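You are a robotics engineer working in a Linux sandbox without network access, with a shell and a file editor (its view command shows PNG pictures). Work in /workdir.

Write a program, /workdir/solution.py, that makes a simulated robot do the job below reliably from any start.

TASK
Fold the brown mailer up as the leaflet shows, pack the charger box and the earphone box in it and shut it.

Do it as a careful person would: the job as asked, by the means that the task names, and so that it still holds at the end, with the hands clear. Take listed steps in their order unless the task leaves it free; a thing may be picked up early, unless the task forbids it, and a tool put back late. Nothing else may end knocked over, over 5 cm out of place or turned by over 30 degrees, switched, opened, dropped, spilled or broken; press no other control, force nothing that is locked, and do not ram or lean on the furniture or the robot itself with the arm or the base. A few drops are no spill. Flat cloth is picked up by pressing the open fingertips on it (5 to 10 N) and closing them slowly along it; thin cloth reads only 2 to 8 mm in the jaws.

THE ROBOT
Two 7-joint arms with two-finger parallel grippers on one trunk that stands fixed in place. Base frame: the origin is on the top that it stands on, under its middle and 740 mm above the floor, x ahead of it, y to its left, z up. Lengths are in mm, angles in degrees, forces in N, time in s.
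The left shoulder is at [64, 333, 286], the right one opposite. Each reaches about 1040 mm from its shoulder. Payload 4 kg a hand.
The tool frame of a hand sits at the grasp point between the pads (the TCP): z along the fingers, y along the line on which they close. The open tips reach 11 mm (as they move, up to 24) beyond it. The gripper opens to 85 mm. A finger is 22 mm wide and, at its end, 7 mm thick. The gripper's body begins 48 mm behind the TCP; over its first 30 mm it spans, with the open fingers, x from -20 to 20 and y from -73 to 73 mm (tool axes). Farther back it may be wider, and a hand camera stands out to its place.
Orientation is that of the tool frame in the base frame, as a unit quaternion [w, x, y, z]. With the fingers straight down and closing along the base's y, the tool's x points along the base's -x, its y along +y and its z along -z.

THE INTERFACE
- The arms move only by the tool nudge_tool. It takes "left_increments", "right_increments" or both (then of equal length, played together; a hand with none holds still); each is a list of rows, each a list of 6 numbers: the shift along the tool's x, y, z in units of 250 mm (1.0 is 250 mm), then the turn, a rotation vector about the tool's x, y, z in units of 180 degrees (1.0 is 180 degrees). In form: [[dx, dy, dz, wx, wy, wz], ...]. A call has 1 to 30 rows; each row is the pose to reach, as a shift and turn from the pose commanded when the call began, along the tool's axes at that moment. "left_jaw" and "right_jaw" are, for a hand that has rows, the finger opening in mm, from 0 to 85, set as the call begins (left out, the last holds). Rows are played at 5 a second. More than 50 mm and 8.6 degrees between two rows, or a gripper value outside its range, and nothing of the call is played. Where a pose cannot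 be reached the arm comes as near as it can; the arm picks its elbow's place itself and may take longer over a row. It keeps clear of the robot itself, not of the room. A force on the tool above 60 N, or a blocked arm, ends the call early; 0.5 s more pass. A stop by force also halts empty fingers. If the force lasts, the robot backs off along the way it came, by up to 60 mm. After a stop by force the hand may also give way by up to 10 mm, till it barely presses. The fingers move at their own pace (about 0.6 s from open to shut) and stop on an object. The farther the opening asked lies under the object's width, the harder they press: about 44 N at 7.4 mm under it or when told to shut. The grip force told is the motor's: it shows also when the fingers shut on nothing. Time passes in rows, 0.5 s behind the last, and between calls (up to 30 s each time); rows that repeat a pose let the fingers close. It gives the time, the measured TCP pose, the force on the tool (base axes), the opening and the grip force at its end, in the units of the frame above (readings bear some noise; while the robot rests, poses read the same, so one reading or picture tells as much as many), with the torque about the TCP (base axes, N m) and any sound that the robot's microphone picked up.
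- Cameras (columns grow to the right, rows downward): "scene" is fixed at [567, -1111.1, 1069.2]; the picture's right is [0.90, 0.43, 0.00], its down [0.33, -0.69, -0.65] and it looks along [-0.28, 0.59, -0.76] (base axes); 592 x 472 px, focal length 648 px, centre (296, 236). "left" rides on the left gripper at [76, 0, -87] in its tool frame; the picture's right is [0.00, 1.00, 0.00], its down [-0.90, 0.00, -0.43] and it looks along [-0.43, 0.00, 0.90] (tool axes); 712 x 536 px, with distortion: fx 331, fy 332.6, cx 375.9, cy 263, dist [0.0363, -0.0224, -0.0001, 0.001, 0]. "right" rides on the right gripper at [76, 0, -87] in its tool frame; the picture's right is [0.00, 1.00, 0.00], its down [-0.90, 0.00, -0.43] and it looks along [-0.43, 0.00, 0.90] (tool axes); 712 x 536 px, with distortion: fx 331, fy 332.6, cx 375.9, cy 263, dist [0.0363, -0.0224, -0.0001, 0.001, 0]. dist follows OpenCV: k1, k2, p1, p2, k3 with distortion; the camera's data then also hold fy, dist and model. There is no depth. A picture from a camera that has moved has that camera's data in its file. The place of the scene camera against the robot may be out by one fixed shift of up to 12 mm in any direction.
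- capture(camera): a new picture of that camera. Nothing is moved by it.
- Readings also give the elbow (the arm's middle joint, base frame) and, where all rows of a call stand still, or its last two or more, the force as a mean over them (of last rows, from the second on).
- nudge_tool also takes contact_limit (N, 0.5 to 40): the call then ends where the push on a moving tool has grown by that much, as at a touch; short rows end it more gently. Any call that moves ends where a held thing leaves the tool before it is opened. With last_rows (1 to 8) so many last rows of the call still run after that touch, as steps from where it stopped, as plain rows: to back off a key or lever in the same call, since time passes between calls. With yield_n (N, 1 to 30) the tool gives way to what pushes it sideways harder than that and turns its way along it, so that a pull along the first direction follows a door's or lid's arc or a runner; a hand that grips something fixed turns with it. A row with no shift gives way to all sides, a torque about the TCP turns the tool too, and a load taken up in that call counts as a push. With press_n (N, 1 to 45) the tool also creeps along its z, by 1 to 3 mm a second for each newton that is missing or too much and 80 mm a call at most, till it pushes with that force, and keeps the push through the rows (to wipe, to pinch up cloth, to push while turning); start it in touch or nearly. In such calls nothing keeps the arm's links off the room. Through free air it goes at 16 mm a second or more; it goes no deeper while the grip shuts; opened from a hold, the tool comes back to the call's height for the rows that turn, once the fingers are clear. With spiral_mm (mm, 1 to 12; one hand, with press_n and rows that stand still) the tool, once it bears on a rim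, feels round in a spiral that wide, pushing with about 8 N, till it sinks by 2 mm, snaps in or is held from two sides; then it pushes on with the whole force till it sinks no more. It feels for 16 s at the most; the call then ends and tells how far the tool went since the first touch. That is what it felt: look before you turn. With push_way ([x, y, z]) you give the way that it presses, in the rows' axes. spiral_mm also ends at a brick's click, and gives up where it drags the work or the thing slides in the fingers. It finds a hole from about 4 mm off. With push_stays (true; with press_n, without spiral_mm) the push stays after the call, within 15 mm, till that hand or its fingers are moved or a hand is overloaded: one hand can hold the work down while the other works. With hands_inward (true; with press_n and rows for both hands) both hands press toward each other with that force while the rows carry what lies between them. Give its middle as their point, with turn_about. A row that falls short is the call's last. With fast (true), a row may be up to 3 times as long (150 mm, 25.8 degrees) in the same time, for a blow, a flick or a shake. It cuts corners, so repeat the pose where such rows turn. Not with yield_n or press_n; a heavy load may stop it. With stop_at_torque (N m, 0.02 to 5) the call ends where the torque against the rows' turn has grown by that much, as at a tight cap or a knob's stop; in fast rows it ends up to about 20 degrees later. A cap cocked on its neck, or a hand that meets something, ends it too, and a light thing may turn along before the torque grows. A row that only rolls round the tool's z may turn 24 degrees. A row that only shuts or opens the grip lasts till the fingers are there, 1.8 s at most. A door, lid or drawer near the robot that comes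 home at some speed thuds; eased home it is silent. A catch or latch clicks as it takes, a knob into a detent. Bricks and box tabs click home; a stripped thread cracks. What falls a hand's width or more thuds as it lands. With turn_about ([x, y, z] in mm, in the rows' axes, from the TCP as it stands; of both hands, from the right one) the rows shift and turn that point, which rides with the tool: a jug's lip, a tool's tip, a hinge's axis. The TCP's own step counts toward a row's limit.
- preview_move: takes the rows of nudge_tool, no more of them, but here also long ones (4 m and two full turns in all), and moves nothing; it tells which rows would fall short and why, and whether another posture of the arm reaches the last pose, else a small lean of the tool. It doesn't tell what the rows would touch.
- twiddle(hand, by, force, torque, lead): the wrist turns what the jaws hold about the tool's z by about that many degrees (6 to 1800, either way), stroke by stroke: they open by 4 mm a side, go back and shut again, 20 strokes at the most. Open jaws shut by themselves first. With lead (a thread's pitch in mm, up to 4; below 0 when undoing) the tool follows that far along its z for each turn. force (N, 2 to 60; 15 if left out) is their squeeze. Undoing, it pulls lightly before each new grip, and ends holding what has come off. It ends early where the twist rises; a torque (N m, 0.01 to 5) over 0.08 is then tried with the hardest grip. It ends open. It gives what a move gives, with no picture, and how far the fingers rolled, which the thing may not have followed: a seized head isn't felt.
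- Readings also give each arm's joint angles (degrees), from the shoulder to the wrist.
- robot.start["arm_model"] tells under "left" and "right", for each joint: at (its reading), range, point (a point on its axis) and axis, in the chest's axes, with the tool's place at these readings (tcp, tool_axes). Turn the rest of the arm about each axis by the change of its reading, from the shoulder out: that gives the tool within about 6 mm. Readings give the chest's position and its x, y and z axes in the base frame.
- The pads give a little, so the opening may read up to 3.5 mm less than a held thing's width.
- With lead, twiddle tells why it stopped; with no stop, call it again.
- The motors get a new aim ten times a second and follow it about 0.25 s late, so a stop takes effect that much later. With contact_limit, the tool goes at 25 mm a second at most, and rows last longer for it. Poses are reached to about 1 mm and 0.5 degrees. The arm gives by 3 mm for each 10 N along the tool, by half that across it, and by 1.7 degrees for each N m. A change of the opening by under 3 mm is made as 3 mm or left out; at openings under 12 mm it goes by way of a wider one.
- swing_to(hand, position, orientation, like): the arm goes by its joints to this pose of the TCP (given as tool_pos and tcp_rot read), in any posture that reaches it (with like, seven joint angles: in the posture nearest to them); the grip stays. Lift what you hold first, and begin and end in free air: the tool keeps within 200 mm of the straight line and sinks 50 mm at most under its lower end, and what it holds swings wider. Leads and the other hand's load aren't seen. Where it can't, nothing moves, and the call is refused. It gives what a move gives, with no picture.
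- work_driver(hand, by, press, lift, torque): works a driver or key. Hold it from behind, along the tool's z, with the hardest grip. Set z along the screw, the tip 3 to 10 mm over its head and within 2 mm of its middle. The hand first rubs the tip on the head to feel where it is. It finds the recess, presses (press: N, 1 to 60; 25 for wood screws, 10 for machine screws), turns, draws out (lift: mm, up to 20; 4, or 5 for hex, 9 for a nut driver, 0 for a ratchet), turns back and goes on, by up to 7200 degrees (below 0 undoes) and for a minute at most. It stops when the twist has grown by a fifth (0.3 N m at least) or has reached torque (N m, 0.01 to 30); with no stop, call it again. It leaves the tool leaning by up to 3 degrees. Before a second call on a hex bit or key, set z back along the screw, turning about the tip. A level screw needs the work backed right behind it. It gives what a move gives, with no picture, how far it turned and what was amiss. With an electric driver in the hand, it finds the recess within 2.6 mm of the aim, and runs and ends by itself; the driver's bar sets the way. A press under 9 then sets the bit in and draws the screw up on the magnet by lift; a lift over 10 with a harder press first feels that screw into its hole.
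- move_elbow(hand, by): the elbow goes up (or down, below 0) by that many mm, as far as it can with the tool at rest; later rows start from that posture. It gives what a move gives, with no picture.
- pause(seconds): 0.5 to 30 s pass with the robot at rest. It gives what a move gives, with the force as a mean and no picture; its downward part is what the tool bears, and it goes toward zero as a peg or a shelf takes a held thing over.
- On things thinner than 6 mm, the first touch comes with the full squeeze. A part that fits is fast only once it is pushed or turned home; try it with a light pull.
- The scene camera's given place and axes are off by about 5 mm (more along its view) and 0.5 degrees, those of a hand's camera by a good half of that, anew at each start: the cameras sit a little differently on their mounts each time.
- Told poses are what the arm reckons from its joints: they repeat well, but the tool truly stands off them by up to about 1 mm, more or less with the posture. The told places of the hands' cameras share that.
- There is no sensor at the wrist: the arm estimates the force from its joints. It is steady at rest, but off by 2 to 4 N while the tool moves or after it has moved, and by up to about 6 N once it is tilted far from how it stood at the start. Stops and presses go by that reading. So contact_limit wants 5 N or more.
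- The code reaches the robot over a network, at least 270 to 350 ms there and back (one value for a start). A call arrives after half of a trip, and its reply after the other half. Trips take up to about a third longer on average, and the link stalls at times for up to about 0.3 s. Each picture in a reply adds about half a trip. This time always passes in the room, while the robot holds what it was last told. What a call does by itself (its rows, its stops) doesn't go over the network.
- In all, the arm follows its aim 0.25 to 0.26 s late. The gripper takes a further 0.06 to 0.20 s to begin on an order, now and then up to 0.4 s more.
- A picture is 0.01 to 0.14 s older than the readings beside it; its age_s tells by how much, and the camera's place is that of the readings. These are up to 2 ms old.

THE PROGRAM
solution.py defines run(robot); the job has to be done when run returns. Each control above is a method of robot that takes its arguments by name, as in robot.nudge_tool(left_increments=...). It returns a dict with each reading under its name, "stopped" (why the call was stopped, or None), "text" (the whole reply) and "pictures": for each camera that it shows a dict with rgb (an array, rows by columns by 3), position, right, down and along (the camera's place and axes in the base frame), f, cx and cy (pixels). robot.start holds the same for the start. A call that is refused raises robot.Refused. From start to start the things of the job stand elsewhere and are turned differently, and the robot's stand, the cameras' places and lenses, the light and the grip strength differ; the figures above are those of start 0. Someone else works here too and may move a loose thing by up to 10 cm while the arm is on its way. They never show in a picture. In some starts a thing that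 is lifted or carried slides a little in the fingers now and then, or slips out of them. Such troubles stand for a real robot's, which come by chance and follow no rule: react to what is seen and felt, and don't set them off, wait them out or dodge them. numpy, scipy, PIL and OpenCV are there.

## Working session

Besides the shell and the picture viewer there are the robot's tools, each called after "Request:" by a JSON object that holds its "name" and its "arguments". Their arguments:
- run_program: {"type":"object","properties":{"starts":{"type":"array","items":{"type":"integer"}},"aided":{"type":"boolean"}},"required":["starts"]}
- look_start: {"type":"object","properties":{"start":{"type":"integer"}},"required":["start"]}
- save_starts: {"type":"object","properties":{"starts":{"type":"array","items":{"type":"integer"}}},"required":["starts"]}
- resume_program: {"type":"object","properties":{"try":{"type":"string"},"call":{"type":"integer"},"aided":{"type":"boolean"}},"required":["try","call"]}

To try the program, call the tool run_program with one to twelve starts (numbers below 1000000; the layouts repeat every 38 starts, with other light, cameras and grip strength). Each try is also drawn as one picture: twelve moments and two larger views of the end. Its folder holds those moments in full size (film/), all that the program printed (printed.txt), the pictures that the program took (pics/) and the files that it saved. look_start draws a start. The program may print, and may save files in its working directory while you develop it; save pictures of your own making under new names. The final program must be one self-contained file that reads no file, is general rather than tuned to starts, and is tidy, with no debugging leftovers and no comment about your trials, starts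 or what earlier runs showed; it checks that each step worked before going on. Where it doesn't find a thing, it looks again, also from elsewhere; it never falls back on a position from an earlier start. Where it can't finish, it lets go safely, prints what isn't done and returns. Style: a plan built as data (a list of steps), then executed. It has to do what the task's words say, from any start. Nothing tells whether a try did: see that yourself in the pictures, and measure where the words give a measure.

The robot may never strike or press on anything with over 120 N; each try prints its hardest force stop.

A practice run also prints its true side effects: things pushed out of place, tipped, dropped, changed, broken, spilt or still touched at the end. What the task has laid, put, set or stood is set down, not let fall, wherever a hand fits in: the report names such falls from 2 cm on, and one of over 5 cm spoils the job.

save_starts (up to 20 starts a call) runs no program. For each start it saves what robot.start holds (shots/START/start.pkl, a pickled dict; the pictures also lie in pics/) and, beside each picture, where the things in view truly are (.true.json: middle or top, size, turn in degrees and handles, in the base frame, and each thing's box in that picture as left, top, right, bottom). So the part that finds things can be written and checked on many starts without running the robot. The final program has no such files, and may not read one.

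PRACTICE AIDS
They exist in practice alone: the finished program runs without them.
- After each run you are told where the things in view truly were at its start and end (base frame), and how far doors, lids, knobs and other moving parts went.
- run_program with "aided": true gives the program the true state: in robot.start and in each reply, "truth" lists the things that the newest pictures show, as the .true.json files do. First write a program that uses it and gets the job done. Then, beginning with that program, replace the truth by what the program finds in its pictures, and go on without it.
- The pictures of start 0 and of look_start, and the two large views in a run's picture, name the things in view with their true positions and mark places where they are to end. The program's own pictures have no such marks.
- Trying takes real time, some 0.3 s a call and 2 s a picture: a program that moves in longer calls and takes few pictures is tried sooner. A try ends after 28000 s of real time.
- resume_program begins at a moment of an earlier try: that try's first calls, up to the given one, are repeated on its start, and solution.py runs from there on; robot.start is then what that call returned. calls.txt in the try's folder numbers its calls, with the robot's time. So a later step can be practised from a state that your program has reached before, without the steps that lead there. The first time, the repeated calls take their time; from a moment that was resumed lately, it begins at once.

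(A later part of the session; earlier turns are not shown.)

```bash
cd /workdir; cat src/p1_robot.py src/p2_world.py
```

```text
"""Fold the brown mailer, pack the charger box and the earphone box, and shut it.

Lengths are in mm and angles in degrees.  A hand's pose is seven numbers: the place of the
closed fingertips (x, y, z), the heading of the tool's x axis, the lean of the tool's body
away from the vertical (toward x, toward y) and the opening of the jaws.
"""
import itertools
import re
from contextlib import suppress
from dataclasses import dataclass, field, replace

import cv2
import numpy as np
from scipy.optimize import least_squares
from scipy.sparse import coo_matrix
from scipy.sparse.csgraph import dijkstra
from scipy.spatial import ConvexHull
from scipy.spatial.transform import Rotation

# ---------------------------------------------------------------- geometry

X, Y, Z, YAW, LEAN_X, LEAN_Y, JAW = range(7)
UP = np.array([0.0, 0.0, 1.0])


def sin(angle):
    return np.sin(np.radians(angle))


def cos(angle):
    return np.cos(np.radians(angle))


def heading(x, y):
    return np.degrees(np.arctan2(y, x))


def wrap(angle):
    return (angle + 180.0) % 360.0 - 180.0


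def norm(vectors):
    return np.sqrt(np.einsum("...i,...i", vectors, vectors))


def stack(*parts):
    return np.stack(np.broadcast_arrays(*parts), -1).astype(float)


def turned(xy, angle):
    c, s = cos(angle), sin(angle)
    return stack(c * xy[..., 0] - s * xy[..., 1], s * xy[..., 0] + c * xy[..., 1])


def to_base(place, points):
    """Points given in the frame of a place on the table (x, y, heading), in the base frame."""
    xy = turned(points, place[..., 2]) + place[..., :2]
    return stack(xy[..., 0], xy[..., 1], points[..., 2])


def to_local(place, points):
    xy = turned(points[..., :2] - place[..., :2], -place[..., 2])
    return stack(xy[..., 0], xy[..., 1], points[..., 2])


def pose(x, y, z, yaw, lean=0.0, toward=0.0, jaw=0.0):
    return stack(x, y, z, yaw, lean * cos(toward), lean * sin(toward), jaw)


def placed(place, poses):
    """Hand poses given in the frame of a place, in the base frame."""
    tip = to_base(place, poses[..., :3])
    lean = turned(poses[..., LEAN_X:JAW], place[..., 2])
    return stack(tip[..., 0], tip[..., 1], tip[..., 2], poses[..., YAW] + place[..., 2],
                 lean[..., 0], lean[..., 1], poses[..., JAW])


def shifted(poses, x=0.0, y=0.0, z=0.0):
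    return poses + stack(x, y, z, 0, 0, 0, 0)


def with_jaw(poses, jaw):
    poses = poses.copy()
    poses[..., JAW] = jaw
    return poses


def hand_axes(poses):
    """The tool's x axis, its side and its way from the fingertips to the wrist, as rows."""
    lean = np.hypot(poses[..., LEAN_X], poses[..., LEAN_Y])
    toward = heading(poses[..., LEAN_X], poses[..., LEAN_Y])
    up = stack(sin(lean) * cos(toward), sin(lean) * sin(toward), cos(lean))
    ahead = stack(cos(toward) * cos(lean), sin(toward) * cos(lean), -sin(lean))
    aside = stack(-sin(toward), cos(toward), 0.0)
    c, s = cos(poses[..., YAW] - toward)[..., None], sin(poses[..., YAW] - toward)[..., None]
    return np.stack([c * ahead + s * aside, c * aside - s * ahead, up], -2)


def tool_frame(hand_pose):
    """The TCP and the rotation matrix of the tool frame."""
    x, side, up = hand_axes(hand_pose)
    return hand_pose[:3] + TIP * up, np.stack([x, -side, -up], 1)


def pose_of(tcp, quaternion, jaw):
    matrix = Rotation.from_quat(np.roll(quaternion, -1)).as_matrix()
    up = -matrix[:, 2]
    lean, toward = np.degrees(np.arccos(min(up[2], 1.0))), heading(up[0], up[1])
    unturned = hand_axes(pose(0, 0, 0, 0, lean, toward))
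    yaw = heading(matrix[:, 0] @ unturned[0], matrix[:, 0] @ unturned[1])
    return pose(*(np.asarray(tcp) - TIP * up), yaw, lean, toward, jaw)


def box_gap(points, low, high):
    """Signed distance from points to an axis-aligned box."""
    out = np.maximum(low - points, points - high)
    return norm(np.maximum(out, 0.0)) + np.minimum(out.max(-1), 0.0)


def rod_gap(points, start, end):
    along = end - start
    share = np.clip((points - start) @ along / (along @ along), 0.0, 1.0)
    return norm(points - start - share[..., None] * along)


# ---------------------------------------------------------------- the robot's body

HANDS = ("left", "right")
OTHER = {"left": "right", "right": "left"}
SIGN = {"left": 1.0, "right": -1.0}
SHOULDER = {hand: np.array([60.0, 330.0 * SIGN[hand], 286.0]) for hand in HANDS}
UPPER_ARM, FOREARM, HAND_LENGTH = 421.0, 314.0, 335.0
TIP = 24.0                                  # from the TCP to the closed fingertips

# Balls that cover a hand: x, side, height, radius, sideways shift for each mm of opening.
HAND_BALLS = np.array(
    [(0, s * y, h, r, s * k) for s in (1, -1) for y, h, r, k in (
        (1, 13, 13, 0.53), (4, 34, 14, 0.5), (22, 60, 18, 0.3), (41, 86, 20, 0.1),
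        (22, 108, 24, 0.05))]
    + [(80, 0, 122, 23, 0), (52, 0, 140, 18, 0), (58, 22, 175, 25, 0), (58, -22, 175, 25, 0),
       (-42, 0, 124, 22, 0), (0, 0, 148, 42, 0), (0, 0, 192, 42, 0), (0, 0, 238, 42, 0),
       (0, 0, 286, 45, 0), (0, 0, 335, 50, 0)], float)
FOREARM_SHARES = np.array([0.25, 0.5, 0.75, 1.0])
UPPER_ARM_SHARES = np.array([0.2, 0.4, 0.6, 0.8])
RADII = np.r_[HAND_BALLS[:, 3], 46, 46, 48, 58, 50, 50, 50, 50]
IN_HAND = len(HAND_BALLS)
ELBOW = IN_HAND + len(FOREARM_SHARES) - 1

# Rods that cover what stands still: start, end, radius.
STAND = [(np.array(a, float), np.array(b, float), r) for a, b, r in (
    ((60, 330, 0), (60, 330, 290), 52), ((60, -330, 0), (60, -330, 290), 52),
    ((0, 0, 0), (0, 0, 50), 48), ((-70, 0, 95), (42, 0, 95), 32),
    ((-10, 0, 90), (-125, 0, 620), 24), ((-90, 0, 680), (-60, 0, 690), 80))]


def hand_balls(poses, axes=None):
    axes = hand_axes(poses) if axes is None else axes
    spread = HAND_BALLS[:, 1] + HAND_BALLS[:, 4] * poses[..., JAW, None]
    return poses[..., None, :3] + stack(HAND_BALLS[:, 0], spread, HAND_BALLS[:, 2]) @ axes


def posture(hand, poses):
    """With the elbow up: the arm's balls, its room to the joints' limits, its last joint."""
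    axes = hand_axes(poses)
    up = axes[..., 2, :]
    wrist = poses[..., :3] + HAND_LENGTH * up
    span = wrist - SHOULDER[hand]
    length = norm(span)
    way = heading(span[..., 0], span[..., 1])
    out = np.hypot(span[..., 0], span[..., 1])
    bend = (UPPER_ARM ** 2 + length ** 2 - FOREARM ** 2) / (2 * UPPER_ARM * length)
    rise = heading(out, span[..., 2]) + np.degrees(np.arccos(np.clip(bend, -1, 1)))
    elbow = SHOULDER[hand] + UPPER_ARM * stack(cos(rise) * cos(way), cos(rise) * sin(way),
                                               sin(rise))
    forearm = (wrist - elbow) / norm(wrist - elbow)[..., None]
    across = stack(-sin(way), cos(way), 0.0)
    tilt = -(up * forearm).sum(-1)
    joint6 = np.degrees(np.arccos(np.clip(tilt, -1, 1)))
    joint5 = heading(-(up * np.cross(across, forearm)).sum(-1), -(up * across).sum(-1))
    joint7 = heading((axes[..., 0, :] * forearm).sum(-1), (axes[..., 1, :] * forearm).sum(-1))
    room = np.min([length - 250, 728 - length, out - 110, 2 * (114 - joint6), 3 * (joint6 - 6),
                   115 - np.abs(joint5), 1.5 * (170 - np.abs(joint7)), 3 * (150 - np.abs(way))], 0)
    balls = np.concatenate([
        hand_balls(poses, axes),
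        wrist[..., None, :] + FOREARM_SHARES[:, None] * (elbow - wrist)[..., None, :],
        elbow[..., None, :] + UPPER_ARM_SHARES[:, None] * (SHOULDER[hand] - elbow)[..., None, :]],
        -2)
    return balls, room, joint7


def stand_gap(balls):
    """The gap from an arm's hand and forearm to the arms' bases and the mast."""
    moving = slice(0, IN_HAND + len(FOREARM_SHARES))
    return np.min([(rod_gap(balls[..., moving, :], a, b) - RADII[moving]).min(-1) - r
                   for a, b, r in STAND], 0)


def mutual_gap(one, other):
    square = ((one ** 2).sum(-1)[..., :, None] + (other ** 2).sum(-1)[..., None, :]
              - 2 * one @ np.swapaxes(other, -1, -2))
    gaps = np.sqrt(np.maximum(square, 0.0))
    return (gaps - RADII[:one.shape[-2], None] - RADII[:other.shape[-2]]).min((-1, -2))


def way_from_base(hand, poses):
    wrist = poses[..., :3] + HAND_LENGTH * hand_axes(poses)[..., 2, :] - SHOULDER[hand]
    return heading(wrist[..., 0], wrist[..., 1])


def unwound(hand, hand_pose, twist=None):
    """The same pose, its heading counted so that the wrist's dead angle is never crossed."""
    hand_pose = hand_pose.copy()
    twist = posture(hand, hand_pose)[2] if twist is None else twist
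    near = way_from_base(hand, hand_pose) - twist
    hand_pose[YAW] = near + wrap(hand_pose[YAW] - near)
    return hand_pose


ROW_STEP, ROW_TURN = 44.0, 7.3              # the most that one row may shift and turn


def steps_between(start, end, step, turn):
    change = end - start
    return int(np.ceil(max(norm(change[:3]) / step, norm(change[LEAN_X:JAW]) / turn,
                           norm(change[YAW:JAW]) / turn, 1e-6)))


def dense(keys, step=ROW_STEP, turn=ROW_TURN):
    """Poses along straight lines through the keys, without the first key."""
    path = []
    for start, end in zip(keys, keys[1:]):
        count = steps_between(start, end, step, turn)
        path += [start + (end - start) * (k + 1) / count for k in range(count)]


class Halt(Exception):
    """The step at hand can't go on."""


class Arms:
    """Plays hand poses on the robot and keeps track of what each hand was last told."""

    def __init__(self, robot):
        self.robot = robot
        self.reading = robot.start
        self.told = {hand: self.measured(hand) for hand in HANDS}
        for hand in HANDS:
            self.told[hand][JAW] = min(self.told[hand][JAW], 85.0)

    def measured(self, hand):
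        found = pose_of(self.reading[hand + "_tool_pos"], self.reading[hand + "_tcp_rot"],
                        self.gap(hand))
        return unwound(hand, found, SIGN[hand] * self.reading[hand + "_joint angles"][6])

    def gap(self, hand):
        return self.reading[hand + "_finger_gap"]

    def force(self, hand):
        return np.array(self.reading[hand + "_contact_force"])

    def lag(self, hand):
        """How far the fingertips are kept from where they were told to be."""
        return (self.told[hand] - self.measured(hand))[:3]

    def settle(self, hand):
        """In free air, count from where the hand truly is."""
        self.told[hand][:JAW] = self.measured(hand)[:JAW]

    def take(self, reply):
        self.reading = reply

    def rows(self, hand, path):
        tcp, matrix = tool_frame(self.told[hand])
        frames = [tool_frame(p) for p in path]
        return [np.r_[(p - tcp) @ matrix / 250,
                      Rotation.from_matrix(matrix.T @ m).as_rotvec() / np.pi].tolist()
                for p, m in frames]

    def play(self, paths, excuses=4, **options):
        """Play dense paths, one a hand.  Returns why they were stopped, or None.

        Excused are a row that falls a little short and parted fingers that part from the card.
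        """
        count = max(len(path) for path in paths.values())
        paths = {hand: path[np.minimum(np.arange(count), len(path) - 1)]
                 for hand, path in paths.items()}
        start = 0
        while start < count:
            end = min(start + 30, count)
            for hand, path in paths.items():
                same = ((path[start:end, JAW] == path[start, JAW])
                        & (np.abs(path[start:end, YAW] - path[start, YAW]) < 140))
                end = start + (len(same) if same.all() else int(same.argmin()))
            call = dict(options)
            for hand, path in paths.items():
                call[hand + "_increments"] = self.rows(hand, path[start:end])
                if path[start, JAW] != self.told[hand][JAW]:
                    call[hand + "_jaw"] = float(path[start, JAW])
            self.take(self.robot.nudge_tool(**call))
            stopped = self.reading["stopped"]
            short = re.search(r"(\w+) hand out of reach[^:]*: row (\d+)", self.reading["text"])
            for hand, path in paths.items():
                self.told[hand] = path[end - 1].copy()
                if stopped or short:
                    self.settle(hand)
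            if "force" in (stopped or ""):
                for hand in HANDS:
                    self.settle(hand)
            brushed = re.search(r"row (\d+) \((\w+) hand\): the held thing left", stopped or "")
            if brushed and self.told[brushed[2]][JAW] > 0 and excuses:
                return self.play_on(paths, start + int(brushed[1]) - 1, excuses, options)
            if stopped:
                return stopped
            if short:
                row = start + int(short[2])
                missed = max(norm((self.told[hand] - path[row - 1])[:3]) for hand, path in paths.items())
                if missed > 12 or row < count and not excuses:
                    return f"the {short[1]} hand couldn't reach that far"
                return self.play_on(paths, row, excuses, options) if row < count else None
            start = end
        return None

    def play_on(self, paths, row, excuses, options):
        rest = {hand: self.path(hand, path[row:]) for hand, path in paths.items()}
        return self.play(rest, excuses - 1, **options)

    def path(self, hand, keys, step=ROW_STEP, turn=ROW_TURN):
        """A dense path from the hand's pose through the keys; the jaws change at once."""
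        path, last = [], self.told[hand]
        for key in np.reshape(keys, (-1, 7)):
            key = unwound(hand, key)
            path.append(with_jaw(dense([last, key], step, turn), key[JAW]))
            last = key
        return np.concatenate(path)

    def move(self, hand, keys, step=ROW_STEP, turn=ROW_TURN, **options):
        return self.play({hand: self.path(hand, keys, step, turn)}, **options)

    def push(self, hand, keys, way, force, **options):
        """Go through the keys while pushing that way with that force."""
        way = tool_frame(self.told[hand])[1].T @ way
        stopped = self.move(hand, keys, press_n=force, push_way=way.tolist(), **options)
        self.settle(hand)
        return stopped

    def raise_elbow(self, hand):
        """Keep the arm in the posture that the plans count on."""
        joints = np.array(self.reading[hand + "_joint angles"])
        if abs(joints[2]) > 35 and abs(joints[1]) < 18:
            # With the upper arm upright, the first joint takes over what the third has turned.
            joints[:3] = joints[0] - joints[2], joints[1] * cos(joints[2]), 0
            with suppress(self.robot.Refused):
                self.take(self.robot.swing_to(
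                    hand=hand, position=self.reading[hand + "_tool_pos"],
                    orientation=self.reading[hand + "_tcp_rot"], like=joints.tolist()))
        if norm(posture(hand, self.told[hand])[0][ELBOW] - self.reading[hand + "_elbow"]) > 70:
            self.take(self.robot.move_elbow(hand=hand, by=200))
        self.settle(hand)

    def wait(self, seconds):
        self.take(self.robot.pause(seconds=seconds))


# ---------------------------------------------------------------- the things
# The mailer's own frame: u to the right, v toward the lid, from the middle of its floor.

@dataclass
class Panel:
    parent: str
    hinge: np.ndarray       # a point of its crease on the flat blank
    outward: float          # heading from the crease to its free end
    outline: np.ndarray

    def __post_init__(self):
        self.hinge = np.array([*self.hinge, CARD / 2])
        self.outline = np.array([(u, v, CARD / 2) for u, v in self.outline], float)
        self.sides = ConvexHull(self.outline[:, :2]).equations

    def gap(self, points):
        """Distance from points, given on the flat blank, to the panel."""
        aside = (points[..., :2] @ self.sides[:, :2].T + self.sides[:, 2]).max(-1)
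        return np.hypot(np.maximum(aside, 0), points[..., 2] - CARD / 2) - CARD / 2


def mirrored(half):
    return half + [(-u, v) for u, v in reversed(half)]


def blank():
    """The panels of the flat blank, parents first."""
    panels = {
        "floor": Panel("", (0, 0), 0, mirrored([(98.3, -56.5), (98.3, 56.5)])),
        "front wall": Panel("floor", (0, -56.5), -90, mirrored(
            [(0, -109), (7, -112), (10, -119), (95, -119), (95, -56.5)])),
        "back wall": Panel("floor", (0, 56.5), 90, mirrored([(95, 56.5), (95, 119.4)])),
        "lid": Panel("back wall", (0, 119.4), 90, mirrored([(86.9, 119.4), (86.9, 228.9)])),
        "flap": Panel("lid", (0, 228.9), 90, mirrored(
            [(84, 228.9), (84, 268), (79, 280), (67, 285)]))}
    ear = [(95, 59), (145, 59), (145, 102), (123, 117), (95, 117)]
    for side, s in SIDES.items():
        def add(name, parent, hinge, outline):
            panels[f"{side} {name}"] = Panel(parent, (s * hinge, 0), 90 - 90 * s,
                                             [(s * u, v) for u, v in outline])
        add("front ear", "front wall", 95, [(u, -v) for u, v in ear])
        add("back ear", "back wall", 95, ear)
        add("wing", "lid", 86.9, [(86.9, 121), (100, 124.4), (117, 136.4), (132, 154.4),
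                                  (143, 171.4), (143, 203), (86.9, 222)])
        add("outer wall", "floor", 98.3, [(98.3, -57), (161.3, -57), (161.3, 57), (98.3, 57)])
        add("wall top", f"{side} outer wall", 161.3,
            [(161.3, -54), (168.2, -54), (168.2, 54), (161.3, 54)])
        add("inner wall", f"{side} wall top", 168.2,
            [(168.2, -53), (230, -51), (230, 51), (168.2, 53)])
    return panels


CARD = 3.0
SIDES = {"left": -1, "right": 1}
PANELS = blank()
FLAT = {name: 0.0 for name in PANELS}
BOXES = {"charger box": np.array([98.0, 52.0, 20.0]), "earphone box": np.array([78.0, 50.0, 18.0])}
TRAY = np.array([98.3, 56.5, 63.0])          # half sizes and height
TABLE = np.array([700.0, 375.0])            # half sizes; the wall runs along its +y edge
LEAFLET = np.array([210.0, 96.5, 265.0])    # half sizes and height; it faces -y
LEAFLET_RAKE = 30.0                         # its board leans back by this much


def panel_frames(folds):
    """For each panel, the rotation and shift that take it from the flat blank to its place."""
    frames = {"": (np.eye(3), np.zeros(3))}
    for name, panel in PANELS.items():
        axis = np.array([sin(panel.outward), -cos(panel.outward), 0.0])
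        turn = cv2.Rodrigues(axis * np.radians(folds[name]))[0]
        matrix, shift = frames[panel.parent]
        frames[name] = matrix @ turn, matrix @ (panel.hinge - turn @ panel.hinge) + shift
    return frames


def outlines(folds):
    frames = panel_frames(folds)
    return {name: panel.outline @ frames[name][0].T + frames[name][1]
            for name, panel in PANELS.items()}


def card_gap(points, folds, names=PANELS):
    """The distance from points, given in the mailer's frame, to those panels."""
    frames = panel_frames(folds)
    return np.min([PANELS[name].gap((points - frames[name][1]) @ frames[name][0])
                   for name in names], 0)


def hand_gap(balls, folds, names=PANELS):
    """The gap from a hand's balls, given in the mailer's frame, to those panels."""
    return (card_gap(balls, folds, names) - RADII[:IN_HAND]).min(-1)


def behind_card(points, eye, folds):
    """Which points the card hides from an eye; all is given in the mailer's frame."""
    hidden = np.zeros(np.broadcast(points, eye).shape[:-1], bool)
    for name, (matrix, shift) in list(panel_frames(folds).items())[1:]:
        p, e = ((q - shift) @ matrix - CARD / 2 * UP for q in (points, eye))
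        crosses = p[..., 2] * e[..., 2] < 0
        share = p[..., 2] / np.where(crosses, p[..., 2] - e[..., 2], 1)
        sides = PANELS[name].sides
        through = (p + share[..., None] * (e - p))[..., :2]
        hidden |= crosses & ((through @ sides[:, :2].T + sides[:, 2]).max(-1) < 1.5)
    return hidden


def card_points(folds):
    """Points all round the panels' edges."""
    points = []
    for outline in outlines(folds).values():
        for a, b in zip(outline, np.roll(outline, -1, 0)):
            points += list(np.linspace(a, b, int(norm(b - a) // 35) + 1, endpoint=False))
    return thinned(np.array(points), 18)


def thinned(points, spacing):
    return points[np.unique(np.round(points / spacing), axis=0, return_index=True)[1]]


@dataclass
class Scene:
    """Where things stand; each place is x, y and a heading."""
    table: np.ndarray = None
    leaflet: np.ndarray = None
    mailer: np.ndarray = None
    folds: dict = field(default_factory=FLAT.copy)
    boxes: dict = field(default_factory=dict)       # those that lie on the table
    packed: dict = field(default_factory=dict)      # those in the tray, in the mailer's frame

    def room_gap(self, points):
        """Distance from points to the wall and the leaflet."""
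        gap = TABLE[1] - to_local(self.table, points)[..., 1]
        if self.leaflet is None:
            return gap
        p = to_local(self.leaflet, points)
        board = p[..., 2] * sin(LEAFLET_RAKE) - (p[..., 1] + LEAFLET[1]) * cos(LEAFLET_RAKE)
        return np.minimum(gap, np.maximum(board, box_gap(p, -LEAFLET, LEAFLET)))

    def box_gap(self, points, name):
        half = BOXES[name] * [0.5, 0.5, 1.0]
        return box_gap(to_local(self.boxes[name], points), -half, half)

    def inset(self, points):
        """How far points lie within the table's edges."""
        return (TABLE - np.abs(to_local(self.table, points)[..., :2])).min(-1)

    def reach(self, hand, poses):
        """For poses of a hand: its arm's balls, the room that it has, its last joint."""
        balls, room, twist = posture(hand, poses)
        near = room > -15
        some = balls[near]
        room[near] = np.min([room[near], stand_gap(some) - 8,
                             (self.room_gap(some) - RADII).min(-1) - 8], 0)
        return balls, room, twist
```

```bash
cd /workdir; cat src/p3_steps.py
```

```text
# ---------------------------------------------------------------- the steps of the job
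# All poses here are in the mailer's frame.  One hand works, the other holds the card down.

@dataclass
class Stroke:
    keys: np.ndarray
    step: float = 12.0      # mm a row
    dwell: float = 0.0      # seconds to stay at its end
    bears: float = 0.0      # the force with which it bears on an edge of the card
    toward: float = 0.0     # the heading of that force
    exact: bool = False     # whether to make up at its end for what the arms give way
    tilt: float = 0.0       # by how much the holding hand raises the mailer's right end
    presses: float = 0.0    # the force with which it presses down at its end
    unless: tuple = None    # a panel and an angle: once that is reached, it is left out

    def __post_init__(self):
        self.keys = np.reshape(self.keys, (-1, 7))


@dataclass
class Fold:
    """A step that folds panels: the ways to work it, and where the card may be held."""
    name: str
    ways: list              # each a list of strokes that begins and ends in free air
    holds: np.ndarray
    sets: dict              # the angles at which it leaves its panels
    goal: dict              # for the panels to check: the least angle, and a good one
    passes: list = ()       # angles on the way, of which the holding hand keeps clear
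    spare: list = ()        # panels of which the working hand keeps clear
    line: tuple = None      # the heading of its hardest push, and how far aside it may be held
    slides: float = 0.0     # how far it may draw the mailer forward
    mishaps: list = ()      # angles that it may leave if it goes wrong
    anew: object = None     # makes the step again for the folds that a failed attempt has left

    def prepare(self, before):
        """Work out which ways go with which holds, given the folds made before."""
        self.before, self.after = before, {**before, **self.sets}
        paths = [dense(np.concatenate([s.keys for s in way]), 14, 8) for way in self.ways]
        self.samples = samples_of(paths)
        holding = hand_balls(self.holds)
        coming = hand_balls(np.array([drawn_back(self.holds, by) for by in range(0, 81, 16)]))
        clear = np.min(
            [holding_gap(coming, self.holds, before, PANELS).min(0)]
            + [holding_gap(holding, self.holds, {**before, **angles}, PANELS)
               for angles in (self.sets, *self.passes)], 0)
        self.fits = np.array([mutual_gap(hand_balls(path)[:, None], holding).min(0)
                              for path in paths]) - ARMS_APART
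        if self.spare:
            states = before, {**before, "back wall": before["back wall"] - 10}
            gaps = [[min(hand_gap(hand_balls(path), folds, self.spare).min() for folds in states)]
                    for path in paths]
            self.fits = np.minimum(self.fits, 4 * np.array(gaps) - 6)
        aside = np.zeros(self.fits.shape)
        if self.line:
            offsets = turned(self.holds - np.array([way[1].keys[0] for way in self.ways])[:, None],
                             -self.line[0])[..., 1]
            aside = np.where(pinches(self.holds), 20, 36 * np.abs(offsets) / self.line[1])
        self.fits = np.minimum(self.fits, np.minimum(5 * clear + 5, 4 * (44 - aside)))
        ways, holds = self.fits.max(1) > 0, self.fits.max(0) > 0
        self.ways = [way for way, good in zip(self.ways, ways) if good]
        self.samples, self.holds = self.samples[ways], self.holds[holds]
        tilts = sorted({stroke.tilt for stroke in self.ways[0]}, key=abs)
        self.stances = np.stack([*(tilted(self.holds, tilt) for tilt in tilts),
                                 drawn_back(self.holds, 45)], 1)
        self.gain = max(1.0, AMPLE / self.fits.max())   # the best that there is counts as ample
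        self.fits = self.gain * self.fits[ways][:, holds]
        self.awkward = 0.05 * (2 * norm(self.samples[..., LEAN_X:JAW]).min(-1)[:, None]
                               + norm(self.holds[:, LEAN_X:JAW]) + aside[ways][:, holds])

    def rooms(self, scene, places):
        return best_ways(scene, self, places)[:, 0]


ARMS_APART = 14.0
HOLD_FORCE, HOLD_OPENING = 34.0, 44.0
GRIP_HEIGHT, GRIP_OPENING = 26.0, 34.0
FRONT_BEND, FRONT_DWELL = 148.0, 12.0   # a wall bent over this far springs back to upright
BACK_BEND, BACK_DWELL = 151.5, 22.0     # the back wall needs more, for the lid weighs it back


def samples_of(paths):
    """For each path, a few poses that stand for all of it."""
    marks = [hand_balls(path)[:, [0, -1]].reshape(len(path), -1) for path in paths]
    chosen = [[int(path[:, Z].argmin())] for path in paths]
    for _ in range(17):
        gaps = [norm(mark[:, None] - mark[some]).min(1) for mark, some in zip(marks, chosen)]
        if np.mean([gap.max() for gap in gaps]) < 58:
            break
        chosen = [some + [int(gap.argmax())] for gap, some in zip(gaps, chosen)]
    return np.array([path[sorted(some)] for path, some in zip(paths, chosen)])


def pinches(holds):
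    return holds[..., JAW] == GRIP_OPENING


def backs(holds):
    return holds[..., JAW] == 0


def holding_gap(balls, holds, folds, names):
    """The gap from a holding hand to the raised panels, but for the one that it holds."""
    raised = [name for name, outline in outlines(folds).items()
              if name in names and outline[:, 2].max() > 8]
    return np.min([hand_gap(balls, folds, [name])
                   + 99 * (pinches(holds) & (name == "front wall"))
                   + 8 * (backs(holds) & (name == "back wall")) for name in raised]
                  + [np.full(balls.shape[:-2], 99.0)], 0)


def drawn_back(poses, by):
    """The same poses, drawn back along the tool."""
    poses = poses.copy()
    poses[..., :3] += by * hand_axes(poses)[..., 2, :]
    return poses


def holds_at(spots, leans=None, opening=HOLD_OPENING):
    """Poses that set both parted fingertips on the card, with the hand leaning all ways."""
    leans = leans or [(lean, toward) for lean in (0, 16, 30)
                      for toward in range(0, 360 if lean else 180, 30)]
    return np.array([pose(u, v, 8 * sin(lean) - 1, toward + yaw, lean, toward, opening)
                     for u, v in spots for lean, toward in leans for yaw in (0, 180)])


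def grips_on(name, spots, leans):
    """Poses that pinch the upright front wall or flap, leaning along it."""
    v = PANELS[name].hinge[1]
    return np.array([pose(u, v, GRIP_HEIGHT, yaw, lean, 0, GRIP_OPENING) for u in spots
                     for lean in leans for yaw in (0, 180)])


def holds_in_tray(s):
    """Pinches on the front wall, toward one end of the tray."""
    return grips_on("front wall", (0, s * 25, s * 52), s * np.array([-24, -12, 0, 12, 24, 36]))


def tilted(hold, angle):
    """A pinch on the front wall, moved so that it tips the mailer up on one end."""
    rise = (hold[..., X] + 120 * np.sign(angle)) * sin(angle)
    return shifted(hold, x=-hold[..., Z] * sin(angle), z=rise) - angle * np.eye(7)[LEAN_X]


def pressing(hand, hold, depth):
    """The pose to ask for so that the arm, giving way by that depth, bears straight down."""
    outward = hold[:2] - SHOULDER[hand][:2]
    return shifted(hold, *(-0.3 * depth * outward / norm(outward)), -depth)


@dataclass
class Blade:
    """The shut fingers set across a crease; they touch the card with their inner edge."""
    origin: tuple           # a point of the crease
    outward: float
    camera_out: bool
    along: float            # lean along the crease

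    def at(self, out, z, lean=0.0):
        """The pose with that edge so far out from the crease, the hand leaning outward."""
        tilt = turned(stack(lean, self.along), self.outward)
        key = stack(0, 0, 0, self.outward + (0 if self.camera_out else 180),
                    tilt[..., 0], tilt[..., 1], 0)
        across = hand_axes(key)[..., 0, :] * (1 if self.camera_out else -1)
        edge = to_base(np.array([*self.origin, self.outward]), stack(out, 0, z))
        tip = edge + 11 * across + UP * 7 * abs(sin(self.along))
        return key * np.ones(tip.shape[:-1] + (1,)) + np.pad(tip, [(0, 0)] * (tip.ndim - 1) + [(0, 4)])

    def on(self, angle, radius, lean=0.0):
        """The pose with that edge on the underside of a panel folded to that angle."""
        return self.at(*underside(angle, radius), lean)


def underside(angle, radius):
    return (radius * cos(angle) + CARD / 2 * sin(angle),
            radius * sin(angle) + CARD / 2 * (1 - cos(angle)))


def blades(origins, outward, alongs=(-20, 0, 20)):
    return [Blade(origin, outward, camera_out, along) for origin in origins
            for camera_out in (True, False) for along in alongs]


def pick_up(name, blade, length, force):
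    """Strokes that lift a flat panel by friction, let it sink back and get the fingers under."""
    turn = np.r_[0, 0, 0, 0, 1, 2, 4, np.arange(7, 39, 3.5)]
    clear = length + 10
    return [Stroke([blade.at(clear, 45), blade.at(clear, 10)], 30),
            Stroke([blade.at(clear, -1), blade.at(length, -1)], 4),
            Stroke(shifted(blade.on(turn, length), z=-1), bears=force, toward=blade.outward + 180,
                   unless=(name, 10)),
            Stroke([blade.at(clear, 16), blade.at(clear, 2), blade.at(length - 3, 2)], 10)]


def crease(name, blade, length, force, most, dwell, lean):
    """Fold a flat panel over to that angle and let it spring back."""
    rising, over = np.arange(20, 91, 10), np.linspace(90, most, 10)
    out, z = underside(rising, length)
    back = np.linspace(most, 80, 6)
    leaning = lambda angle: lean * np.clip((angle - 80) / 50, 0, 1)
    return pick_up(name, blade, length, force) + [
        Stroke(np.r_[blade.at(out - 2, z - 14), blade.on(over, length - 13, leaning(over))],
               12, dwell, exact=True),
        Stroke(np.r_[blade.on(back, length - 13, leaning(back)),
                     [blade.at(length, length - 13), blade.at(length, length + 30)]], 18)]


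def crease_step(name, length, force, spots, most, dwell, rest, goal, held):
    panel = PANELS[name]
    origins = [(u, panel.hinge[Y]) for u in spots]
    ways = [crease(name, blade, length, force, most, dwell, lean)
            for blade in blades(origins, panel.outward) for lean in (0, 18)[:1 + (most > 120)]]
    return Fold(name, ways, holds_at(held), {name: rest}, {name: goal},
                [{name: 120}, {name: most}], line=(panel.outward, 32))


def flap_step():
    return crease_step("flap", 56, 13, (-35, 0, 35), 108, 0, 55, (30, 40),
                       [(u, 145) for u in (-30, 0, 30)])


def front_step():
    step = crease_step("front wall", 62.5, 14, (-60, -32, 32, 60), FRONT_BEND, FRONT_DWELL, 90,
                       (65, 80), [(u, 25) for u in (-60, -30, 0, 30, 60)])
    step.sets.update({f"{side} front ear": -15 for side in SIDES})
    return step


def holds_on_sides():
    """Holds on the flat side panels, beyond the sweep of the wings."""
    return np.concatenate([
        holds_at([(s * 168, 0), (s * 188, 0)], [(0, 0)] + [
            (lean, 90 - 90 * s + turn) for lean in (14, 28) for turn in (-45, 0, 45)], 62)
        for s in SIDES.values()])


def raise_step(folds=FLAT):
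    """Draw the lid up by its flap, so that the back wall stays raised."""
    ways, raised = [], folds["back wall"]
    for s, along, yaw in itertools.product(SIDES.values(), (-24, -12, 0, 12), (0, 180)):
        def grip(angle, jaw=0.0):
            lean = -0.25 * np.asarray(angle, float)
            return stack(s * 50, 56.5 + 171.5 * cos(angle) + GRIP_HEIGHT * sin(lean),
                         171.5 * sin(angle) + GRIP_HEIGHT * cos(lean), yaw, s * along, lean, jaw)
        start, end = grip(raised, GRIP_OPENING), grip(50, GRIP_OPENING)
        edge = shifted(drawn_back(start, 16), y=28)
        ways.append([Stroke([drawn_back(edge, 42), edge, start], 15), Stroke(grip(raised)),
                     Stroke(grip(np.linspace(raised + 8, 98, 11)), 14, 4),
                     Stroke(grip([82, 66, 50]), 20), Stroke(end), Stroke(drawn_back(end, 60), 20)])
    return Fold("lid", ways, holds_on_sides(), {"back wall": 48, "flap": 45}, {"back wall": (30, 36)},
                [{"back wall": 98}], line=(90, 135), anew=raise_step)


def back_step():
    """Get behind the back wall and push it over, lid and all."""
    turn = np.linspace(75, BACK_BEND, 10)
    push, radial = stack(0, -sin(turn), cos(turn)), stack(0, cos(turn), sin(turn))
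    ways = []
    for s, along, yaw in itertools.product(SIDES.values(), (-24, -12, 0, 12), (0, 180)):
        arc = stack(0, 0, 0, yaw, s * along, np.interp(turn, (85, BACK_BEND), (34, 10)), 0)
        arc = touching(arc, [s * 72, 56.5, CARD / 2] + 52 * radial, push)
        behind = shifted(arc[0], y=62, z=-26)
        ways.append([Stroke([shifted(behind, y=45, z=45), behind], 25),
                     Stroke(arc, 12, BACK_DWELL, exact=True),
                     Stroke([*arc[::-1], shifted(arc[0], y=30, z=45)], 16)])
    sets = {"back wall": 90, **{f"{side} back ear": -15 for side in SIDES}}
    return Fold("back wall", ways, holds_on_sides(), sets, {"back wall": (70, 80)},
                [{"back wall": angle} for angle in (70, 110, 130, BACK_BEND)], line=(90, 120))


FINGERS = np.array([(x, y, h) for x in (-11, 11) for y, h in
                    ((7, 0), (-7, 0), (13, 6), (-13, 6), (13, 30), (-13, 30))], float)


def touching(poses, spots, ways):
    """These poses, moved so that the shut fingers push the card that way at those spots."""
    width = (FINGERS @ hand_axes(poses) * ways[..., None, :]).sum(-1).max(-1) + CARD / 2
    poses[..., :3] = spots - ways * width[..., None]
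    return poses


def swing_step(name, radius, height, dwell, goal, spare):
    """Push an ear or a wing round its upright crease."""
    hinge = PANELS[name].hinge
    s, e = np.sign(hinge[X]), -1 if "front" in name else 1
    turn = np.r_[0, 0, np.arange(30, 150, 20), 162]
    radius = np.interp(turn, (0, 90), (radius + 7, radius))
    push = stack(-s * sin(turn), -e * cos(turn), 0)
    spot = stack(hinge[X] + s * radius * cos(turn), e * (56.5 - radius * sin(turn)), height)
    spot[0] -= 34 * push[0]
    out, along = 90 - 90 * s, -90 * e
    swing = lambda share: np.interp(turn, (20, 150), (out, out + share * wrap(along - out)))
    leans = [(0, 0), (18, out), (18, 90), (18, -90), (20, swing(1)), (28, swing(1))]
    arcs = [pose(0 * turn, 0, 0, yaw, lean, toward)
            for yaw in range(0, 360, 45) for lean, toward in leans]
    arcs += [pose(0, 0, 0, swing(roll) + yaw, np.interp(turn, (30, 110), leans), swing(share))
             for leans in ((30, 24), (38, 26), (45, 32)) for share in (0.75, 1)
             for roll in (0.5, 1) for yaw in (-25, 0, 25)]
    ways = []
    for arc in arcs:
        arc = touching(arc, spot, push)
        away = shifted(arc[4], s * 8)
        ways.append([Stroke([drawn_back(arc[0], 65), arc[0]], 30), Stroke(arc, 12, dwell),
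                     Stroke([*arc[:4:-1], away, drawn_back(away, 65)], 20)])
    return Fold(name, ways, holds_in_tray(-s), {name: 90}, {name: goal}, spare=spare)


def ear_step(side, end):
    return swing_step(f"{side} {end} ear", 36, {"front": 27, "back": 16}[end], 2, (55, 70),
                      ["lid", "flap", f"{side} wing"])


def wing_step(side):
    return swing_step(f"{side} wing", 42, 116, 8, (70, 82), ["lid", "flap"])


@dataclass
class Roller:
    """The hand as it works on one side, leaning forward to keep clear of the lid."""
    s: int
    yaw: float
    forward: float

    def shut(self, *path):
        """Poses of the shut fingers: u, z and the lean outward."""
        u, z, out = np.array(path, float).T
        v = np.interp(z, (30, 70), (-6, -26))
        return stack(self.s * u, v, z + 11 * sin(self.forward) - 2, self.yaw, self.s * out,
                     -self.forward, 0)

    def astride(self, *path):
        """Poses of the parted fingers: the outer tip's u and z, the lean, the opening."""
        u, z, out, jaw = np.array(path, float).T
        keys = self.shut(*zip(u - jaw / 2 * cos(out), z + jaw / 2 * sin(out), out))
        return drawn_back(with_jaw(keys, jaw), -shortfall(jaw)[:, None])

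    def upright(self):
        """Strokes that set the lid upright by its wing, first from before, then from behind.

        If it leans forward, the wing bars the side; if backward, the back ear stands too high.
        """
        def by_wing(*path):
            u, v = np.array(path, float).T
            return pose(self.s * u, v, 128, self.yaw, 28, 90 - 90 * self.s)
        return [Stroke(by_wing((205, 20), (135, 20), (120, 34), (120, 49)), 22),
                Stroke(by_wing((135, 34), (190, 40), (205, 110), (150, 140), (120, 126)), 28),
                Stroke(by_wing((120, 71)), 14, 3),
                Stroke(by_wing((120, 88), (205, 90), (205, 20)), 26)]

    def crease(self, lean):
        """Get under the side while the other hand tips it up, and bend it over the ears."""
        return self.upright() + [
            Stroke(self.shut((275, 70, lean), (262, 7, lean)), 25),
            Stroke(self.shut((229, 7, lean), (227, 18, lean)), 10, tilt=6.5 * self.s),
            Stroke(self.shut((208, 38, lean), (158, 90, lean), (125, 101, 18), (94, 102, 14),
                             (69, 92, 6), (54, 72, 0), (50, 54, 0), (49, 31, 0), (54, 19, 0)), 12, 3),
            Stroke(self.shut((48, 34, 0), (48, 70, 0), (70, 100, 8), (120, 112, 18),
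                             (165, 115, 30)), 22)]

    def lock(self):
        """Squeeze the creased side, draw its inner wall down and press the tabs home."""
        top = self.shut((94, 80, 0), (94, 69, 0))
        sliding = with_jaw(self.shut((95.5, 17, 0), (95.5, 0, 0)), 5)
        return self.upright() + [
            Stroke(self.astride((189, 98, 35, 53))),
            Stroke(self.astride((151, 43, 35, 53), (128, 48, 30, 53), (112, 48, 22, 53),
                                (102, 46, 12, 53), (101, 25, 0, 53), (101, 15, 0, 53),
                                (101, 15, 0, 38), (101, 15, 0, 24)), 11),
            Stroke(sliding[0]), Stroke(sliding[1], 3),
            Stroke(self.astride((110, 12, 0, 30), (110, 82, 0, 30)), 16),
            Stroke(top, 6, presses=34), Stroke(drawn_back(top[-1], 50), 20)]


def side_steps(side):
    """Fold in a side's ears, crease the side and lock it."""
    s, spare = SIDES[side], ["front wall", "lid", "flap"]
    rollers = [Roller(s, yaw, forward) for yaw, forward in ((-90, 14), (-90, 22), (90, 30))]
    outer, top, inner = (f"{side} {part}" for part in ("outer wall", "wall top", "inner wall"))
    return [
        ear_step(side, "back"), ear_step(side, "front"),
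        Fold(f"{side} outer wall", [roller.crease(lean) for roller in rollers for lean in (18, 26)],
             holds_in_tray(-s), {outer: 43, top: 50, inner: 27}, {outer: (22, 30)}, spare=spare),
        Fold(f"{side} inner wall", [roller.lock() for roller in rollers],
             holds_in_tray(-s), {outer: 90, top: 93, inner: 86}, {outer: (78, 78)}, spare=spare,
             mishaps=[{outer: 48, top: 45, inner: 60}])]


def shortfall(opening):
    """By how much parted fingertips fall short of shut ones."""
    return 13 * (opening / 85) ** 2.2


def backstops():
    """Poses that set the shut fingers behind the back wall."""
    leans = [(lean, toward) for lean in (26, 38) for toward in range(30, 151, 30)]
    keys = np.array([pose(u, 0, 0, yaw, *lean) for u in (-50, 0, 50) for lean in leans
                     for yaw in range(0, 360, 45)])
    return touching(keys, stack(keys[:, X], 57, 42), np.array([[0.0, -1.0, 0.0]]))


def on_lid(lid, radius):
    """The v and z of the lid's outer face at that distance from its crease."""
    return stack(56.5 - radius * sin(lid) + CARD / 2 * cos(lid),
                 64.4 + radius * cos(lid) + CARD / 2 * sin(lid))


def shut_step(folds=FLAT):
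    """Set the fingers astride the lid and its flap, tuck that in and press the lid home."""
    opening, lid, flap = 60.0, min(folds["lid"], 48), max(folds["flap"], 45)
    lids = np.r_[lid, np.linspace(lid, 54, 7), 59, 66]
    total = lids + np.r_[flap, np.interp(range(7), (0, 1, 3, 6), (flap, 68, 94, 121)), 121, 117]
    outer = stack(cos(total), sin(total))
    front = (on_lid(lids, 109.5) - CARD / 2 * stack(cos(lids), sin(lids))
             + 41 * turned(outer, 90) + CARD / 2 * outer)
    front[0] += 30 * outer[0]
    under = ((on_lid(lids, 0) - front) * stack(cos(lids), sin(lids))).sum(-1)
    lean = np.maximum(lids - np.degrees(np.arccos(np.clip(under / opening, -1, 1))), -8)
    rear = np.r_[front + opening * stack(cos(lean), sin(lean)),
                 on_lid(np.array([69, 75, 83, 91.5]), np.array([70, 80, 80, 80]))]
    lean = np.r_[lean, 6, 4, 2, 0]
    middle = rear - opening / 2 * stack(cos(lean), sin(lean))
    ways = []
    for u, along, yaw in itertools.product((-40, 0, 40), (-14, 0, 14), (0, 180)):
        keys = stack(u, middle[:, 0], middle[:, 1] + 11 * abs(sin(along)), yaw, along, -lean, opening)
        keys = drawn_back(keys, -shortfall(opening))
        ways.append([Stroke([drawn_back(keys[0], 30), keys[0]], 25), Stroke(keys[1:-6], 10),
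                     Stroke(keys[-6:], 7, 15, exact=True),
                     Stroke([shifted(keys[-1], y=-20, z=z) for z in (75, 130)], 12)])
    return Fold("shut", ways, backstops(), {"lid": 90, "flap": 90},
                {"lid": (80, 84), "flap": (76, 76)}, line=(90, 30), slides=35,
                mishaps=[{"lid": 20, "flap": 70}, {"lid": 85, "flap": 60}], anew=shut_step)


BOX_OPENING = 74.0
BOX_GRIPS = np.array([stack(along, 0, 5 + 0.3 * abs(side), yaw, lean, side, BOX_OPENING)
                      for along in (0, -14, 14, -27, 27) for lean in (0, -12, 12, -24, 24, -36, 36)
                      for side in (0, -10, 10) for yaw in (0, 180)])
LEVEL = np.array([1, 1, 1, 1, 1, 0, 1])     # a box that is gripped aslant comes to sit square
LOAD_RADIUS = 11.0


def load_of(name, grip):
    """Points all round a held box, along the hand's axes."""
    half = BOXES[name] / 2 - [7, 7, 0]
    points = np.array([(x, y, 1) for x in np.linspace(-1, 1, 5) for y in (-1, 0, 1)]) * half
    return (points - grip[:3]) @ hand_axes(grip).T


class Pack:
    """A step that sets a box down in the tray, lengthwise from front to back."""
    grips = np.array([pose(along, 0, 5.5, 0, lean, 0, BOX_OPENING)
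                      for along, lean in ((0, 25), (-3, 29), (5, 20))])
    anew = None

    def __init__(self, name, u, aside=None):
        self.name, self.u, self.aside = name, u, aside

    def strokes(self, grip):
        """Lower the box, let it go and, if another is to follow, push it aside."""
        width = BOXES[self.name][1]
        down = with_jaw(shifted(placed(np.array([self.u, 0.0, -90.0]), grip), z=CARD), 0)
        over, home = shifted(down, y=-3, z=76), shifted(down, y=6)
        free = with_jaw(home, width + 8)
        way = [Stroke([shifted(over, y=-50, z=6), over], 15),
               Stroke([shifted(down, y=-3, z=45), shifted(down, z=8), down, home], 7),
               Stroke(free), Stroke(shifted(free, y=-8, z=32), 12)]
        if self.aside:
            start, end = (shifted(down, edge - width / 2 - 13 - self.u, 3)
                          for edge in (self.u - 7, self.aside))
            way += [Stroke([shifted(start, z=26), start, end, shifted(end, -8)], 8)]
        last = way[-1].keys[-1]
        return way + [Stroke([shifted(last, y=-12, z=45), shifted(last, y=-60, z=95)], 20)]

    def prepare(self, before):
        self.before = self.after = before
        paths = [dense(np.concatenate([s.keys for s in self.strokes(grip)]), 14, 8)
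                 for grip in self.grips]
        self.samples = samples_of(paths)

    def in_tray(self, scene, places):
        """At each place of the mailer, the room that each hand has in the tray with each grip."""
        rooms = np.array([scene.reach(hand, placed(places[:, None, None], self.samples))[1].min(-1)
                          for hand in HANDS]).swapaxes(0, 1)
        lying = lying_room(scene, places, card_points(self.before))
        return np.minimum(rooms, np.minimum(2 * lying + 6, AMPLE)[:, None, None]) - [0, 1, 2]

    def rooms(self, scene, places):
        rooms = in_chunks(lambda some: self.in_tray(scene, some), places, 500)
        if self.name in scene.boxes:
            taking = np.array([packing_room(scene, hand, self.name).max(0) for hand in HANDS])
            rooms = np.minimum(rooms, taking) if taking.max() > 0 else rooms
        return rooms.max((1, 2))


def make_plan(scene):
    """The steps of the job.  First comes whichever edge is easier to raise: it is the handle."""
    edges = [flap_step(), front_step()]
    for step in edges:
        step.prepare(FLAT)
    flap, front = (plan_shove(scene, step)[0] for step in edges)
    steps = [
        *([front_step(), flap_step()] if front < flap else [flap_step(), front_step()]),
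        raise_step(), back_step(), *side_steps("right"), *side_steps("left"),
        wing_step("left"), wing_step("right"),
        Pack("charger box", 24, aside=48), Pack("earphone box", -26),
        shut_step()]
    folds = FLAT
    for step in steps:
        step.prepare(folds)
        folds = step.after
    return steps
```

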